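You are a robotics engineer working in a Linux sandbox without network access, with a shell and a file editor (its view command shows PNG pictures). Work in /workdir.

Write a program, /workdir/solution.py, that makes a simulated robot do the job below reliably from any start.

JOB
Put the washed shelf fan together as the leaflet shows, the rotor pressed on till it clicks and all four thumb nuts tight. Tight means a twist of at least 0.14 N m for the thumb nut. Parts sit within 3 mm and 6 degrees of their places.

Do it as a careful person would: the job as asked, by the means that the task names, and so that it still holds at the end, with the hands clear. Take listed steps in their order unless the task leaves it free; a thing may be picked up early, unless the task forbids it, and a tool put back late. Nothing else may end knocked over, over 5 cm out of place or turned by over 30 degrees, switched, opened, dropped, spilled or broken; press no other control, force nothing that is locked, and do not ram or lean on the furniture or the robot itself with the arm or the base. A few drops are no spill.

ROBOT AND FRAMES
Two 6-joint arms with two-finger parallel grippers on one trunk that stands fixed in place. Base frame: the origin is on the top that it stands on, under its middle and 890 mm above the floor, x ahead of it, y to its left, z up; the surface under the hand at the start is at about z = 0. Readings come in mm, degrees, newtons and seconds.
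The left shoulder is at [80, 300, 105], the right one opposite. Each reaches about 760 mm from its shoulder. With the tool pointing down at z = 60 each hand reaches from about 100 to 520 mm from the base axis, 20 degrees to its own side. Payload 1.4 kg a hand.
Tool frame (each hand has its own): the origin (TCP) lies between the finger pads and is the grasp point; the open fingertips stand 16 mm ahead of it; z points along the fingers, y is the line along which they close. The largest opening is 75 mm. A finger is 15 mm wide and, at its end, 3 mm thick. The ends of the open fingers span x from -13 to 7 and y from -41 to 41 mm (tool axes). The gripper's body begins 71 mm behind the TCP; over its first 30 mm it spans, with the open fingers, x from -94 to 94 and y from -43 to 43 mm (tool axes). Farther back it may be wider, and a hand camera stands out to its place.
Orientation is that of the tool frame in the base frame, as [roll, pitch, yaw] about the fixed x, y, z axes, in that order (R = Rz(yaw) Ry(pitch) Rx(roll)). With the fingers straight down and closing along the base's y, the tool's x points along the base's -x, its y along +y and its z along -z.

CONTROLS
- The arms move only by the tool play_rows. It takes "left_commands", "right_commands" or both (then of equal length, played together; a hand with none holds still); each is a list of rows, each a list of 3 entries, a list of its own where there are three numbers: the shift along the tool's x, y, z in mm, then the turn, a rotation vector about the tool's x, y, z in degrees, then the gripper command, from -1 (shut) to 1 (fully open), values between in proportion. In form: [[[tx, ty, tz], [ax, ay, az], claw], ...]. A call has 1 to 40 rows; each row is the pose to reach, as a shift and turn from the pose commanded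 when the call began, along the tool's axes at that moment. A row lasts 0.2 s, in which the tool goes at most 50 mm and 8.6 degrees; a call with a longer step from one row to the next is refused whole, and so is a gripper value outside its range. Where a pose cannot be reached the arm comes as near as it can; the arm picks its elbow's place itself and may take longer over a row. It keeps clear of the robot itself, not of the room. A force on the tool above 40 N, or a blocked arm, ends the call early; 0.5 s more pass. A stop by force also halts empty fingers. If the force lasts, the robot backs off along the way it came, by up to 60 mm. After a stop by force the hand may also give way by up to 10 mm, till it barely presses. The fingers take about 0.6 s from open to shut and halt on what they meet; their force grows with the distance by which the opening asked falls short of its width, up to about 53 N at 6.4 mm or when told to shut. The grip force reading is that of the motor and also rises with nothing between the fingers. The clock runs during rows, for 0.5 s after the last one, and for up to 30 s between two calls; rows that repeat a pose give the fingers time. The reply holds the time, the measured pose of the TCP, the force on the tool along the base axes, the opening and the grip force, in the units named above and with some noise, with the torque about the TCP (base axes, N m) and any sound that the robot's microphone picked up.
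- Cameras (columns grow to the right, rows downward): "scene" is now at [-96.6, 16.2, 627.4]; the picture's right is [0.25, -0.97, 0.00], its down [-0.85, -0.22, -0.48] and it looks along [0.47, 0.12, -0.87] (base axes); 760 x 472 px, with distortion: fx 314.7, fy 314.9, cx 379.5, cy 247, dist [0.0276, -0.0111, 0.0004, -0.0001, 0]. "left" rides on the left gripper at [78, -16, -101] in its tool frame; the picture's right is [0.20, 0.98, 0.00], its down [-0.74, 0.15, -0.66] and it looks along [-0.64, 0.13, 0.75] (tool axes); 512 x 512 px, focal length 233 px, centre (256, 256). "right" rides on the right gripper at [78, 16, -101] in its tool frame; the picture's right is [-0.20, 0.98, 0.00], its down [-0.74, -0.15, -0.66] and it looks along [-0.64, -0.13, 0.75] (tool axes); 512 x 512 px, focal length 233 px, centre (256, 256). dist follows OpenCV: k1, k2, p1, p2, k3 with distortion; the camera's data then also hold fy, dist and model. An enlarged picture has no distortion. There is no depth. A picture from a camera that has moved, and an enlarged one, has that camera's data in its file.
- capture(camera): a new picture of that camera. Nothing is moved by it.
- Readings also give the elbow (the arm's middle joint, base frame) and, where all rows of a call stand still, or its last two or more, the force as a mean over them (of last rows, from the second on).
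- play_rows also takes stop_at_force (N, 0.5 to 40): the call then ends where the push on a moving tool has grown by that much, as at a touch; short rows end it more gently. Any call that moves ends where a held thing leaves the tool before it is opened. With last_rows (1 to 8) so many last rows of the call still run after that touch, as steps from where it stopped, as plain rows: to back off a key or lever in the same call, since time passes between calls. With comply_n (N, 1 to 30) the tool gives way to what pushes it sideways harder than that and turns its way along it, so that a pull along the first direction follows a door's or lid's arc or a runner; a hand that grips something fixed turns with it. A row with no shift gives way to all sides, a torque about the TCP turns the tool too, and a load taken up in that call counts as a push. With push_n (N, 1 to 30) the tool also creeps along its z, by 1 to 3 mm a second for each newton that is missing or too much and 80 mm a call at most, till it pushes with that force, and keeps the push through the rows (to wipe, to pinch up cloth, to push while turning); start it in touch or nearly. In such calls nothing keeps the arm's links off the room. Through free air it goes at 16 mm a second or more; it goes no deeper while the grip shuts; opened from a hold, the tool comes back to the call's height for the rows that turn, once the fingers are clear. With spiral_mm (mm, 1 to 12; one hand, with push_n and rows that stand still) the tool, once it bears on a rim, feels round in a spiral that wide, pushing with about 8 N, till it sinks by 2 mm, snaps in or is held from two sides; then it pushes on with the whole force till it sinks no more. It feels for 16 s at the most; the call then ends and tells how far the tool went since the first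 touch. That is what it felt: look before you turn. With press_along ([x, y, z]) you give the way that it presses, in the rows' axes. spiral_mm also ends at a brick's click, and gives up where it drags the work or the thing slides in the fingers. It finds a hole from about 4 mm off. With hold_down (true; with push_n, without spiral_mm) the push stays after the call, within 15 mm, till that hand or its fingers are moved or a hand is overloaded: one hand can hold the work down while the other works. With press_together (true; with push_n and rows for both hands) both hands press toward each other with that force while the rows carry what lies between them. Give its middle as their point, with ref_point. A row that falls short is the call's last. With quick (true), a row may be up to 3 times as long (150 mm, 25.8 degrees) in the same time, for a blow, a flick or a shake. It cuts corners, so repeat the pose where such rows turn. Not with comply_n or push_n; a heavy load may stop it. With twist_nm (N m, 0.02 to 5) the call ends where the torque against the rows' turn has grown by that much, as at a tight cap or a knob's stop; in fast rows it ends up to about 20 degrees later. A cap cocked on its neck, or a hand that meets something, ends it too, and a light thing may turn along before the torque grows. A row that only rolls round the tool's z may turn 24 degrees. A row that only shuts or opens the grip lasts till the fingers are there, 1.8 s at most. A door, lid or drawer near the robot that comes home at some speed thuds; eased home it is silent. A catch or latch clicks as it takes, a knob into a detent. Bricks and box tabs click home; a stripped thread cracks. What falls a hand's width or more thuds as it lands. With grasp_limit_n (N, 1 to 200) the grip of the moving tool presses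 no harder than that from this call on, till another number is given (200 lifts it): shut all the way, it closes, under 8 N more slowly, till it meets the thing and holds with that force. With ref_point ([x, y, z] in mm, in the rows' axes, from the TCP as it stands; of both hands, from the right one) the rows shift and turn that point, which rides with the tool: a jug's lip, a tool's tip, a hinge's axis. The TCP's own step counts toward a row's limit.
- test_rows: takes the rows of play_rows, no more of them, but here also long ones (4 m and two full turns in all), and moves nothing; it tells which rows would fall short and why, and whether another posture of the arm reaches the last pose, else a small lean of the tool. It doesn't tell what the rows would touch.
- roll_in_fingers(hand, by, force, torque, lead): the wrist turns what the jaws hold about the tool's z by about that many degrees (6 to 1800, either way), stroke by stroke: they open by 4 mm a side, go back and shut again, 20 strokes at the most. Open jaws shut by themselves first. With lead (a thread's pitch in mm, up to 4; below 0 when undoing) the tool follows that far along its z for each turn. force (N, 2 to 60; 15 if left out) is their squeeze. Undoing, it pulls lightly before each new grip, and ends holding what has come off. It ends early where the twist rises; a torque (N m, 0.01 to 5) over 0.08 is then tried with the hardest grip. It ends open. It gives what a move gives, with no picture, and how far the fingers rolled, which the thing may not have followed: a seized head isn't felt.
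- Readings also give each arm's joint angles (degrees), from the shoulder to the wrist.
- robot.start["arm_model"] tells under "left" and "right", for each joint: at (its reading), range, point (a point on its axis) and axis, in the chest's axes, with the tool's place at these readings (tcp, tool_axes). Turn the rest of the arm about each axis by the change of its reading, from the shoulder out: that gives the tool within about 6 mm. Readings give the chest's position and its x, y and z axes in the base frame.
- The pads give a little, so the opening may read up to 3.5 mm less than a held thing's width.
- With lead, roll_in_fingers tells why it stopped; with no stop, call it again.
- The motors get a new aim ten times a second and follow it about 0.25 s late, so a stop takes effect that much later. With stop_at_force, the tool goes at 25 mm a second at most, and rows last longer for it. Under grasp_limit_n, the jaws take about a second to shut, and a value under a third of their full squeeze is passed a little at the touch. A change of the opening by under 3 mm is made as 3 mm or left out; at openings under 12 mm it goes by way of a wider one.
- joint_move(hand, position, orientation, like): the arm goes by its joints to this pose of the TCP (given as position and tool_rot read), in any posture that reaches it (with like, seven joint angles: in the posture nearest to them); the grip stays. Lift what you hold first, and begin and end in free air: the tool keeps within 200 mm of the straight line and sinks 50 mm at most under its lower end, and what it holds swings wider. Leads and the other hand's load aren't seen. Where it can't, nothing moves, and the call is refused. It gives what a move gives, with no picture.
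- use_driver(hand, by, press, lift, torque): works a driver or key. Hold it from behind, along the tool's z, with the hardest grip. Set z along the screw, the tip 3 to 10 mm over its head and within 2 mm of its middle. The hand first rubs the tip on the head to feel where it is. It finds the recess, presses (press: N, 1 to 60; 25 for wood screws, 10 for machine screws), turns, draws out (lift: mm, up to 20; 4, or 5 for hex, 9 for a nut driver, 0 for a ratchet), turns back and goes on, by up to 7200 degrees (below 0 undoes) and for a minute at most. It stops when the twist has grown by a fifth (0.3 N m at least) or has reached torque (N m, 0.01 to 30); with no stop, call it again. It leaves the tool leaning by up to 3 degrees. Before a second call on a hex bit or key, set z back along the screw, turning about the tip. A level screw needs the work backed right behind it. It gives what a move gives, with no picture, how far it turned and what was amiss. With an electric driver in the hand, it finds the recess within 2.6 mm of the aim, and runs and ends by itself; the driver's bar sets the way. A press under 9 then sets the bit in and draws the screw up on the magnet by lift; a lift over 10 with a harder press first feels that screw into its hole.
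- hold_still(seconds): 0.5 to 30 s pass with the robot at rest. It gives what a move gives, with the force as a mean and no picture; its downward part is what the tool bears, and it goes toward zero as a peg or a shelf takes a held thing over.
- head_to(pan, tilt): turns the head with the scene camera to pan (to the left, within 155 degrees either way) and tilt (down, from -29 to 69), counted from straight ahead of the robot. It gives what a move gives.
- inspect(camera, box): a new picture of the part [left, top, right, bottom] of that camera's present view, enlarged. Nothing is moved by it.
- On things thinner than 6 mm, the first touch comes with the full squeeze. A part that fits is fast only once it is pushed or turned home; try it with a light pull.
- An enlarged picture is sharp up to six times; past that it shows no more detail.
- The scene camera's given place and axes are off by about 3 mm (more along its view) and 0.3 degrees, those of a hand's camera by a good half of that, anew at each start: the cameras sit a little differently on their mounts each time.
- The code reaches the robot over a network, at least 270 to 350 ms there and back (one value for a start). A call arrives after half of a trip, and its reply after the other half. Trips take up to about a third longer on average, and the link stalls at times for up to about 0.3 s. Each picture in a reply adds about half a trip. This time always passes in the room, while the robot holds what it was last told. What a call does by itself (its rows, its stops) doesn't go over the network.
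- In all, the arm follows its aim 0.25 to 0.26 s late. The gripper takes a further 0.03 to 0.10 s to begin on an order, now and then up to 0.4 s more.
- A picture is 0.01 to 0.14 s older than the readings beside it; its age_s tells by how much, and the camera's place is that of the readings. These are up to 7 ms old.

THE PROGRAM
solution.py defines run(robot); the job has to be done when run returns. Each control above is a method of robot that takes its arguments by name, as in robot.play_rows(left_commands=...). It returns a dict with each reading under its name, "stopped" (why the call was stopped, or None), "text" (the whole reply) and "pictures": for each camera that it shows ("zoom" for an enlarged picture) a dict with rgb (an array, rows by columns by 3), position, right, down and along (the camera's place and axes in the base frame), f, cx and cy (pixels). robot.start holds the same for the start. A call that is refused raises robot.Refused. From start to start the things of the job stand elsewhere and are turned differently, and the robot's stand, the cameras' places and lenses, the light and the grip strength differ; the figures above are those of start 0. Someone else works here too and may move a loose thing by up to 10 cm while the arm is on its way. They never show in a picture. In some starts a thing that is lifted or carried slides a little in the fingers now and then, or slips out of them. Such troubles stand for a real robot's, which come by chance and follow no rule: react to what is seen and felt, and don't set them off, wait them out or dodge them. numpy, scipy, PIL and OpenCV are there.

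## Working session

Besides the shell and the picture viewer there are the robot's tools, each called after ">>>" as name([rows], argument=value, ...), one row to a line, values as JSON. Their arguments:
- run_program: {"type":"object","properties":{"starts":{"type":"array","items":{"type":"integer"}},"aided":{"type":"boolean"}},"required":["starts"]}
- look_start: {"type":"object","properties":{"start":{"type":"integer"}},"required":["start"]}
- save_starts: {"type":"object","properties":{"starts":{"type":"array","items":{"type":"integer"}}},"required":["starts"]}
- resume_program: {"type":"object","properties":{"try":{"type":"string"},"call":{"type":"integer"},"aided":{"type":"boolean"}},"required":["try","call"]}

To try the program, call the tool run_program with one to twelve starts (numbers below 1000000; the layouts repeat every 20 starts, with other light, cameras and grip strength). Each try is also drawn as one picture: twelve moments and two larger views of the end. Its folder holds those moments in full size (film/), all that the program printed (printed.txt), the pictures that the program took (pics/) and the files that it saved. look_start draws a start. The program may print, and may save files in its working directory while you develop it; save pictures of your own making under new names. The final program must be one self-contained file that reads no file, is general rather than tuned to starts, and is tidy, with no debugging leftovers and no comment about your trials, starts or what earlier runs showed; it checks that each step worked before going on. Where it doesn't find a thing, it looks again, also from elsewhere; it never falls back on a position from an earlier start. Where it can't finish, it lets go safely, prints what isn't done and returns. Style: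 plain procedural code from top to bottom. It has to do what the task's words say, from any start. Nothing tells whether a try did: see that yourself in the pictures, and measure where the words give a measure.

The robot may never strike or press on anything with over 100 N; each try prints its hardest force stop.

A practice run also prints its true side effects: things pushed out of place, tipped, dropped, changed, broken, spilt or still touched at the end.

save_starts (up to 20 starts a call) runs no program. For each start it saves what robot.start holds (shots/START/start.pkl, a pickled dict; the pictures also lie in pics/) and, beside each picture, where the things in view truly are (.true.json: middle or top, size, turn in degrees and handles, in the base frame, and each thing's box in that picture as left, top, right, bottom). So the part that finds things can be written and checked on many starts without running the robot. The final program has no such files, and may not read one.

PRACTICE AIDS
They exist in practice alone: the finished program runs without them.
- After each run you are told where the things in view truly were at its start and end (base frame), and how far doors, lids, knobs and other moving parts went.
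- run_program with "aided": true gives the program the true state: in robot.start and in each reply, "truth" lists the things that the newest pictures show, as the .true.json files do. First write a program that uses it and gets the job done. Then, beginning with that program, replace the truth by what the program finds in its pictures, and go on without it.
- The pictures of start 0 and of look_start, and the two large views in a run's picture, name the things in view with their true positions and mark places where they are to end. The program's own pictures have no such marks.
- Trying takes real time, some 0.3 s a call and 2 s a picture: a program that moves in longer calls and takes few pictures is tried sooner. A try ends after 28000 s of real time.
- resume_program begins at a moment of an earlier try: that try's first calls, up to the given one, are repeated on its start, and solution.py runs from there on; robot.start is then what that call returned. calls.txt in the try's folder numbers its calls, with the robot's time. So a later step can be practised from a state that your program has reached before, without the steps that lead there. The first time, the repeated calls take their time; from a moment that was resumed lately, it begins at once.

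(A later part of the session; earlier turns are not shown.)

View /tmp/m216.png

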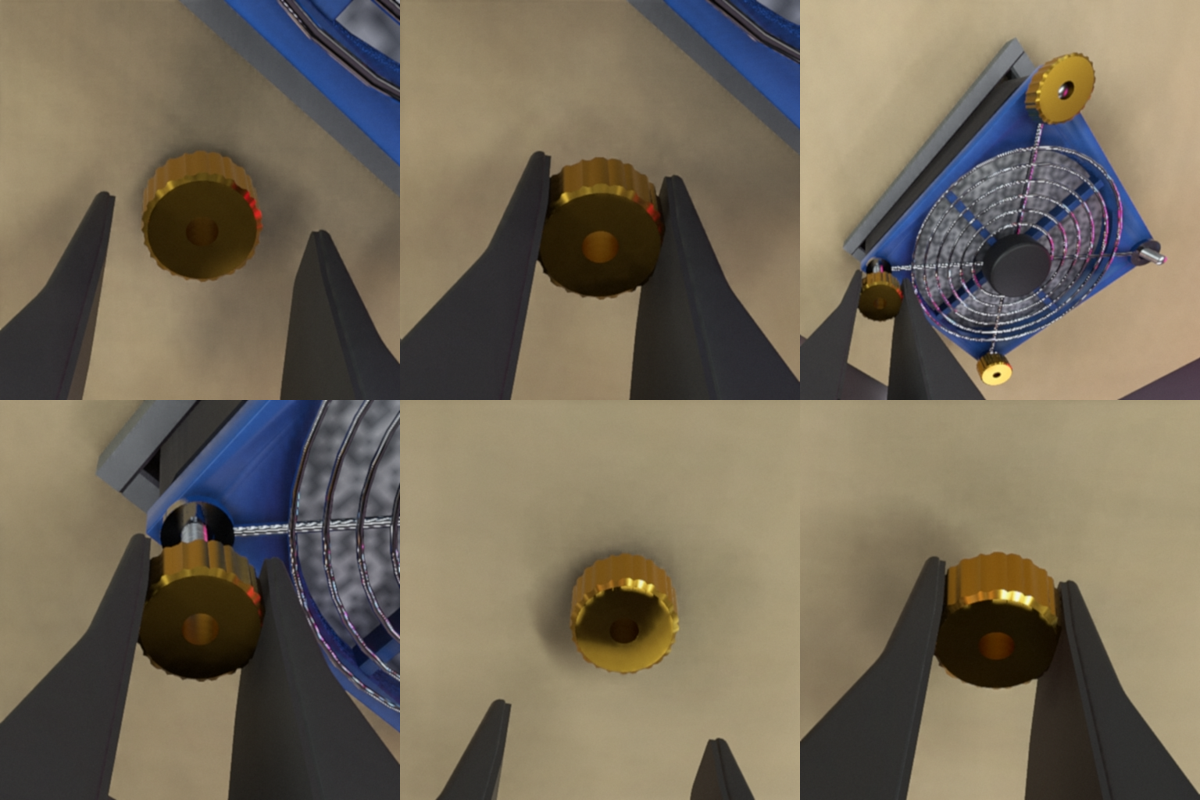

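>>> run_program(starts=[220,222,225,209,213,214,215,218])

```text
start 220: the program ran to its end; ended at 886 s after 370 calls; force stops 0; side effects: none; picture: runs/036_start220/film.png
truly, at the start (base frame, mm): dust filter middle [212.0, -210.0, 18.0], turned -86.0 degrees; wire guard middle [143.0, -23.0, 19.0], turned 101.0 degrees; seven-vane rotor middle [167.0, 161.0, 27.0], turned 45.0 degrees; thumb nut middle [319.0, 150.0, 20.0], turned -132.0 degrees; thumb nut middle [443.0, 216.0, 20.0], turned -31.0 degrees; thumb nut middle [377.0, 29.0, 20.0], turned -171.0 degrees; thumb nut middle [417.0, 109.0, 20.0], turned -126.0 degrees; fan leaflet middle [547.0, -100.0, 133.0], turned -90.0 degrees; misting bottle trigger middle [219.0, 458.0, 184.0], turned to -0.0 degrees (shut 0.0, open 20.0); misting bottle middle [189.0, 463.0, 114.0], turned 170.0 degrees; fan housing middle [290.0, -30.0, 44.0], turned -90.0 degrees; fan work board middle [290.0, -30.0, 12.0], turned -90.0 degrees
truly, at the end (base frame, mm): dust filter middle [290.0, -31.0, 55.0], turned -90.0 degrees; wire guard middle [290.0, -31.0, 69.0], turned 90.0 degrees; thumb nut middle [343.0, 22.0, 71.0], turned 160.0 degrees; thumb nut middle [237.0, -82.0, 71.0], turned -133.0 degrees; thumb nut middle [342.0, -83.0, 71.0], turned -178.0 degrees; thumb nut middle [238.0, 23.0, 71.0], turned -163.0 degrees; misting bottle trigger middle [219.0, 458.0, 184.0], turned to -0.0 degrees (shut 0.0, open 20.0); misting bottle middle [189.0, 463.0, 114.0], turned 170.0 degrees; fan leaflet middle [547.0, -100.0, 133.0], turned -90.0 degrees; fan housing middle [290.0, -30.0, 44.0], turned -90.0 degrees
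truly, parts that move: misting bottle trigger turns from 0 (shut) to 20 (open) degrees: -0 at the start, -0 to -0 on the way, -0 at the end
The fan is put together.

start 222: the program ran to its end; ended at 869 s after 386 calls; force stops 0; side effects: none; picture: runs/036_start222/film.png
truly, at the start (base frame, mm): dust filter middle [224.0, -198.0, 18.0], turned 145.0 degrees; wire guard middle [422.0, -210.0, 20.0], turned -95.0 degrees; seven-vane rotor middle [294.0, 224.0, 27.0], turned 148.0 degrees; thumb nut middle [533.0, 180.0, 8.0], turned 46.0 degrees; thumb nut middle [206.0, 69.0, 20.0], turned 142.0 degrees; thumb nut middle [420.0, 260.0, 8.0], turned -15.0 degrees; thumb nut middle [397.0, 160.0, 20.0], turned -45.0 degrees; misting bottle middle [239.0, 463.0, 114.0], turned 170.0 degrees; fan leaflet middle [597.0, -100.0, 133.0], turned -90.0 degrees; fan housing middle [340.0, -30.0, 44.0], turned -90.0 degrees; fan work board middle [340.0, -30.0, 12.0], turned -90.0 degrees
truly, at the end (base frame, mm): dust filter middle [340.0, -30.0, 55.0], turned 179.0 degrees; wire guard middle [339.0, -31.0, 69.0], turned -91.0 degrees; seven-vane rotor middle [340.0, -30.0, 32.0], turned 117.0 degrees; thumb nut middle [288.0, 23.0, 71.0], turned -72.0 degrees; thumb nut middle [287.0, -82.0, 71.0], turned 58.0 degrees; thumb nut middle [392.0, -83.0, 71.0], turned -121.0 degrees; thumb nut middle [393.0, 22.0, 71.0], turned -114.0 degrees; misting bottle trigger middle [269.0, 458.0, 184.0], turned to -0.0 degrees (shut 0.0, open 20.0); misting bottle middle [239.0, 463.0, 114.0], turned 170.0 degrees; fan housing middle [340.0, -30.0, 44.0], turned -91.0 degrees
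truly, parts that move: misting bottle trigger turns from 0 (shut) to 20 (open) degrees: -0 at the start, -0 to -0 on the way, -0 at the end
The fan is put together.

start 225: the program ran to its end; ended at 819 s after 371 calls; force stops 0; side effects: none; picture: runs/036_start225/film.png
truly, at the start (base frame, mm): dust filter middle [187.0, -233.0, 18.0], turned -7.0 degrees; wire guard middle [391.0, -260.0, 20.0], turned 169.0 degrees; seven-vane rotor middle [191.0, 109.0, 27.0], turned 123.0 degrees; thumb nut middle [450.0, 174.0, 20.0], turned -148.0 degrees; thumb nut middle [400.0, 227.0, 20.0], turned 93.0 degrees; thumb nut middle [241.0, -12.0, 20.0], turned 74.0 degrees; thumb nut middle [450.0, 1.0, 20.0], turned 154.0 degrees; misting bottle middle [239.0, 463.0, 114.0], turned 170.0 degrees; fan leaflet middle [597.0, -100.0, 133.0], turned -90.0 degrees; fan housing middle [340.0, -30.0, 44.0], turned -90.0 degrees; fan work board middle [340.0, -30.0, 12.0], turned -90.0 degrees
truly, at the end (base frame, mm): dust filter middle [340.0, -31.0, 55.0], turned -91.0 degrees; wire guard middle [340.0, -31.0, 69.0], turned 179.0 degrees; thumb nut middle [288.0, 23.0, 71.0], turned 117.0 degrees; thumb nut middle [393.0, 22.0, 71.0], turned 7.0 degrees; thumb nut middle [287.0, -82.0, 71.0], turned -60.0 degrees; thumb nut middle [392.0, -83.0, 71.0], turned 68.0 degrees; misting bottle trigger middle [269.0, 458.0, 184.0], turned to -0.0 degrees (shut 0.0, open 20.0); misting bottle middle [239.0, 463.0, 114.0], turned 170.0 degrees
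truly, parts that move: misting bottle trigger turns from 0 (shut) to 20 (open) degrees: -0 at the start, -0 to -0 on the way, -0 at the end
Trouble with the rotor: the rotor isn't where it was.
The fan is put together.

start 209: the program ran to its end; ended at 835 s after 364 calls; force stops 0; side effects: none; picture: runs/036_start209/film.png
truly, at the start (base frame, mm): dust filter middle [204.0, -109.0, 18.0], turned 119.0 degrees; wire guard middle [383.0, -140.0, 20.0], turned -23.0 degrees; seven-vane rotor middle [204.0, 141.0, 27.0], turned -101.0 degrees; thumb nut middle [376.0, 187.0, 20.0], turned -109.0 degrees; thumb nut middle [457.0, 9.0, 20.0], turned -167.0 degrees; thumb nut middle [382.0, 305.0, 20.0], turned -47.0 degrees; thumb nut middle [297.0, 263.0, 20.0], turned 39.0 degrees; fan housing middle [340.0, 70.0, 44.0], turned -90.0 degrees; fan work board middle [340.0, 70.0, 12.0], turned -90.0 degrees; misting bottle trigger middle [269.0, 558.0, 184.0], turned to -0.0 degrees (shut 0.0, open 20.0); misting bottle middle [239.0, 563.0, 114.0], turned 170.0 degrees; fan leaflet middle [597.0, 0.0, 133.0], turned -90.0 degrees
truly, at the end (base frame, mm): dust filter middle [339.0, 70.0, 55.0], turned 179.0 degrees; wire guard middle [340.0, 71.0, 69.0], turned -1.0 degrees; thumb nut middle [393.0, 122.0, 71.0], turned 179.0 degrees; thumb nut middle [392.0, 17.0, 71.0], turned 134.0 degrees; thumb nut middle [287.0, 18.0, 71.0], turned -144.0 degrees; thumb nut middle [288.0, 123.0, 71.0], turned -50.0 degrees; misting bottle trigger middle [269.0, 558.0, 184.0], turned to -0.0 degrees (shut 0.0, open 20.0); misting bottle middle [239.0, 563.0, 114.0], turned 170.0 degrees; fan housing middle [340.0, 70.0, 44.0],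 turned -91.0 degrees
truly, parts that move: misting bottle trigger turns from 0 (shut) to 20 (open) degrees: -0 at the start, -0 to -0 on the way, -0 at the end
The fan is put together.

start 213: the program ran to its end; ended at 726 s after 335 calls; force stops 0; side effects: none; picture: runs/036_start213/film.png
truly, at the start (base frame, mm): dust filter middle [198.0, -160.0, 18.0], turned 81.0 degrees; wire guard middle [407.0, -385.0, 19.0], turned 5.0 degrees; seven-vane rotor middle [212.0, 114.0, 27.0], turned -115.0 degrees; thumb nut middle [181.0, -65.0, 20.0], turned 13.0 degrees; thumb nut middle [231.0, -57.0, 20.0], turned -98.0 degrees; thumb nut middle [451.0, -157.0, 20.0], turned -69.0 degrees; thumb nut middle [363.0, -1.0, 20.0], turned -67.0 degrees; misting bottle trigger middle [269.0, 358.0, 184.0], turned to -0.0 degrees (shut 0.0, open 20.0); misting bottle middle [239.0, 363.0, 114.0], turned 170.0 degrees; fan housing middle [340.0, -130.0, 44.0], turned -90.0 degrees; fan work board middle [340.0, -130.0, 12.0], turned -90.0 degrees; fan leaflet middle [597.0, -200.0, 133.0], turned -90.0 degrees
truly, at the end (base frame, mm): dust filter middle [340.0, -130.0, 55.0], turned -1.0 degrees; wire guard middle [340.0, -130.0, 69.0], turned 89.0 degrees; thumb nut middle [393.0, -78.0, 71.0], turned -70.0 degrees; thumb nut middle [287.0, -182.0, 71.0], turned 174.0 degrees; thumb nut middle [392.0, -183.0, 71.0], turned -173.0 degrees; thumb nut middle [288.0, -77.0, 71.0], turned -128.0 degrees; misting bottle trigger middle [269.0, 358.0, 184.0], turned to -0.0 degrees (shut 0.0, open 20.0); misting bottle middle [239.0, 363.0, 114.0], turned 170.0 degrees; fan housing middle [340.0, -130.0, 44.0], turned -91.0 degrees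; fan leaflet middle [597.0, -200.0, 133.0], turned -90.0 degrees; fan work board middle [340.0, -130.0, 12.0], turned -90.0 degrees
truly, parts that move: misting bottle trigger turns from 0 (shut) to 20 (open) degrees: -0 at the start, -0 to -0 on the way, -0 at the end
The fan is put together.

start 214: the program ran to its end; ended at 913 s after 405 calls; force stops 0; side effects: none; picture: runs/036_start214/film.png
truly, at the start (base frame, mm): dust filter middle [220.0, -162.0, 18.0], turned 55.0 degrees; wire guard middle [422.0, -110.0, 20.0], turned -95.0 degrees; seven-vane rotor middle [203.0, 207.0, 27.0], turned 13.0 degrees; thumb nut middle [451.0, 270.0, 20.0], turned 58.0 degrees; thumb nut middle [414.0, 160.0, 20.0], turned -94.0 degrees; thumb nut middle [493.0, 277.0, 20.0], turned -46.0 degrees; thumb nut middle [384.0, 295.0, 20.0], turned 77.0 degrees; fan housing middle [340.0, 70.0, 44.0], turned -90.0 degrees; fan work board middle [340.0, 70.0, 12.0], turned -90.0 degrees; misting bottle trigger middle [269.0, 558.0, 184.0], turned to -0.0 degrees (shut 0.0, open 20.0); misting bottle middle [239.0, 563.0, 114.0], turned 170.0 degrees; fan leaflet middle [597.0, 0.0, 133.0], turned -90.0 degrees
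truly, at the end (base frame, mm): dust filter middle [340.0, 70.0, 55.0], turned 89.0 degrees; wire guard middle [340.0, 71.0, 69.0], turned -91.0 degrees; thumb nut middle [393.0, 122.0, 71.0], turned -24.0 degrees; thumb nut middle [392.0, 17.0, 71.0], turned -152.0 degrees; thumb nut middle [288.0, 123.0, 71.0], turned -136.0 degrees; thumb nut middle [287.0, 18.0, 71.0], turned -27.0 degrees; misting bottle trigger middle [269.0, 558.0, 184.0], turned to -0.0 degrees (shut 0.0, open 20.0); misting bottle middle [239.0, 563.0, 114.0], turned 170.0 degrees; fan housing middle [340.0, 70.0, 44.0], turned -91.0 degrees
truly, parts that move: misting bottle trigger turns from 0 (shut) to 20 (open) degrees: -0 at the start, -0 to -0 on the way, -0 at the end
Trouble with the nut: the nut is not to be seen in the fingers.
The fan is put together.

start 215: the program ran to its end; ended at 801 s after 355 calls; force stops 0; side effects: none; picture: runs/036_start215/film.png
truly, at the start (base frame, mm): dust filter middle [228.0, -215.0, 18.0], turned -22.0 degrees; wire guard middle [408.0, -227.0, 20.0], turned -104.0 degrees; seven-vane rotor middle [227.0, 206.0, 27.0], turned -50.0 degrees; thumb nut middle [225.0, 40.0, 20.0], turned -60.0 degrees; thumb nut middle [237.0, -13.0, 20.0], turned -167.0 degrees; thumb nut middle [365.0, 221.0, 20.0], turned 145.0 degrees; thumb nut middle [290.0, 95.0, 20.0], turned -122.0 degrees; misting bottle middle [239.0, 463.0, 114.0], turned 170.0 degrees; fan leaflet middle [597.0, -100.0, 133.0], turned -90.0 degrees; fan housing middle [340.0, -30.0, 44.0], turned -90.0 degrees; fan work board middle [340.0, -30.0, 12.0], turned -90.0 degrees
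truly, at the end (base frame, mm): dust filter middle [340.0, -30.0, 55.0], turned -91.0 degrees; wire guard middle [340.0, -30.0, 69.0], turned -91.0 degrees; thumb nut middle [287.0, -82.0, 71.0], turned -132.0 degrees; thumb nut middle [392.0, -83.0, 71.0], turned 66.0 degrees; thumb nut middle [393.0, 22.0, 71.0], turned 66.0 degrees; thumb nut middle [288.0, 23.0, 71.0], turned -178.0 degrees; misting bottle trigger middle [269.0, 458.0, 184.0], turned to -0.0 degrees (shut 0.0, open 20.0); misting bottle middle [239.0, 463.0, 114.0], turned 170.0 degrees
truly, parts that move: misting bottle trigger turns from 0 (shut) to 20 (open) degrees: -0 at the start, -0 to -0 on the way, -0 at the end
The fan is put together.

start 218: the program ran to its end; ended at 966 s after 444 calls; force stops 0; side effects: none; picture: runs/036_start218/film.png
truly, at the start (base frame, mm): dust filter middle [174.0, -89.0, 17.0], turned 92.0 degrees; wire guard middle [216.0, -331.0, 20.0], turned 117.0 degrees; seven-vane rotor middle [288.0, 137.0, 26.0], turned -71.0 degrees; thumb nut middle [486.0, 119.0, 20.0], turned 143.0 degrees; thumb nut middle [430.0, 128.0, 20.0], turned -134.0 degrees; thumb nut middle [306.0, -219.0, 20.0], turned 78.0 degrees; thumb nut middle [458.0, -107.0, 20.0], turned 126.0 degrees; misting bottle trigger middle [269.0, 358.0, 184.0], turned to -0.0 degrees (shut 0.0, open 20.0); misting bottle middle [239.0, 363.0, 114.0], turned 170.0 degrees; fan housing middle [340.0, -130.0, 44.0], turned -90.0 degrees; fan work board middle [340.0, -130.0, 12.0], turned -90.0 degrees; fan leaflet middle [597.0, -200.0, 133.0], turned -90.0 degrees
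truly, at the end (base frame, mm): dust filter middle [341.0, -130.0, 55.0], turned 89.0 degrees; wire guard middle [341.0, -130.0, 69.0], turned -91.0 degrees; seven-vane rotor middle [340.0, -130.0, 32.0], turned -179.0 degrees; thumb nut middle [288.0, -77.0, 71.0], turned 34.0 degrees; thumb nut middle [393.0, -78.0, 71.0], turned 148.0 degrees; thumb nut middle [392.0, -183.0, 71.0], turned 12.0 degrees; thumb nut middle [287.0, -182.0, 71.0], turned 95.0 degrees; misting bottle trigger middle [269.0, 358.0, 184.0], turned to -0.0 degrees (shut 0.0, open 20.0); misting bottle middle [239.0, 363.0, 114.0], turned 170.0 degrees; fan housing middle [340.0, -130.0, 44.0], turned -91.0 degrees; fan work board middle [340.0, -130.0, 12.0], turned -90.0 degrees; fan leaflet middle [597.0, -200.0, 133.0], turned -90.0 degrees
truly, parts that move: misting bottle trigger turns from 0 (shut) to 20 (open) degrees: -0 at the start, -0 to -0 on the way, -0 at the end
The fan is put together.
```

```bash
cd /workdir; cmp solution.py runs/036_start218/solution.py && cmp solution.py runs/035_start224/solution.py && echo same; head -22 solution.py; grep -c "#dbg\|dbg(" solution.py; cat runs/03[56]_*/printed.txt | sort | uniq -c; python - <<'E'
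from PIL import Image
import glob
ds=sorted(glob.glob('/workdir/runs/03[56]_*'))
o=Image.new('RGB',(5*300,4*240))
for i,d in enumerate(ds):
    m=Image.open(d+'/film.png').convert('RGB').crop((960,400,1280,600)).crop((60,20,260,180)).resize((300,240),Image.LANCZOS)
    o.paste(m,(i%5*300,i//5*240))
o.save('/tmp/ends.png')
E
```

```text
same
"""Puts the shelf fan together: the rotor pressed on, the filter and the guard over the studs, four thumb nuts tight.

The parts are found by fitting their outlines to pictures. The arms' readings are corrected by the sight of the
fan in the hands' cameras, and the last millimetres of each fit are found by touch.
"""
from functools import partial
from itertools import product
from types import SimpleNamespace

import cv2
import numpy as np
from scipy.spatial.transform import Rotation

X, Y, Z = np.eye(3)

# ---------------------------------------------------------------- poses (4 x 4, mm and degrees)


def unit(v):
    return v / np.maximum(np.linalg.norm(v, axis=-1, keepdims=True), 1e-9)


0
     20 The fan is put together.
      1 Trouble with the nut: a place is out of reach.
      2 Trouble with the nut: the nut is not to be seen in the fingers.
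      1 Trouble with the nut: the nut isn't between the fingers.
      1 Trouble with the nut: the nut isn't where it was.
      2 Trouble with the rotor: the rotor isn't where it was.
```

View /tmp/ends.png

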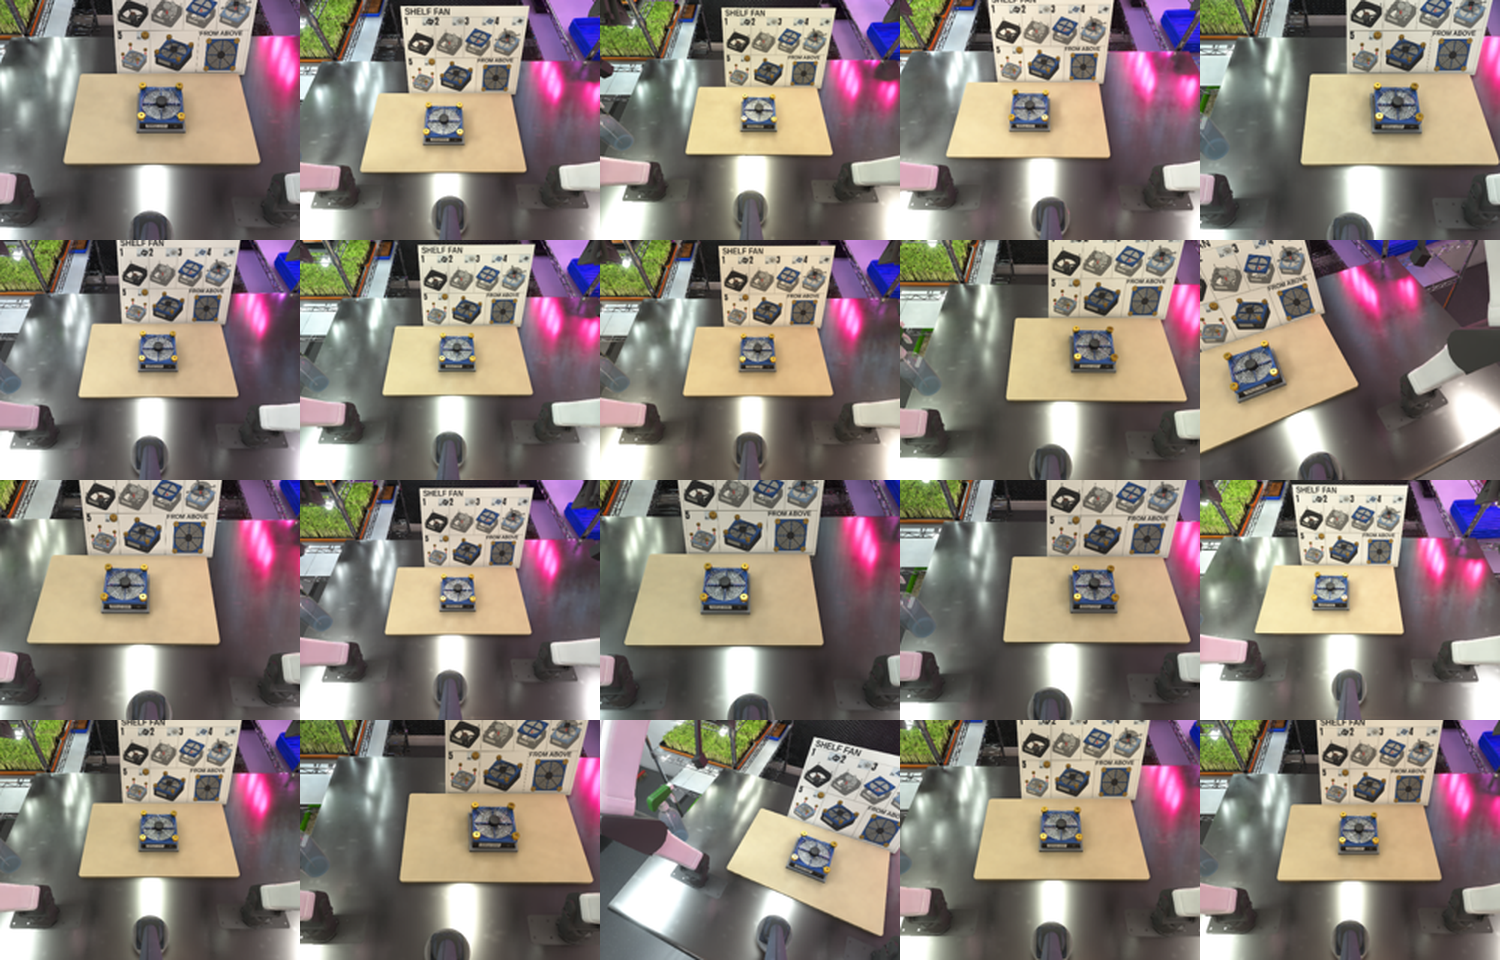

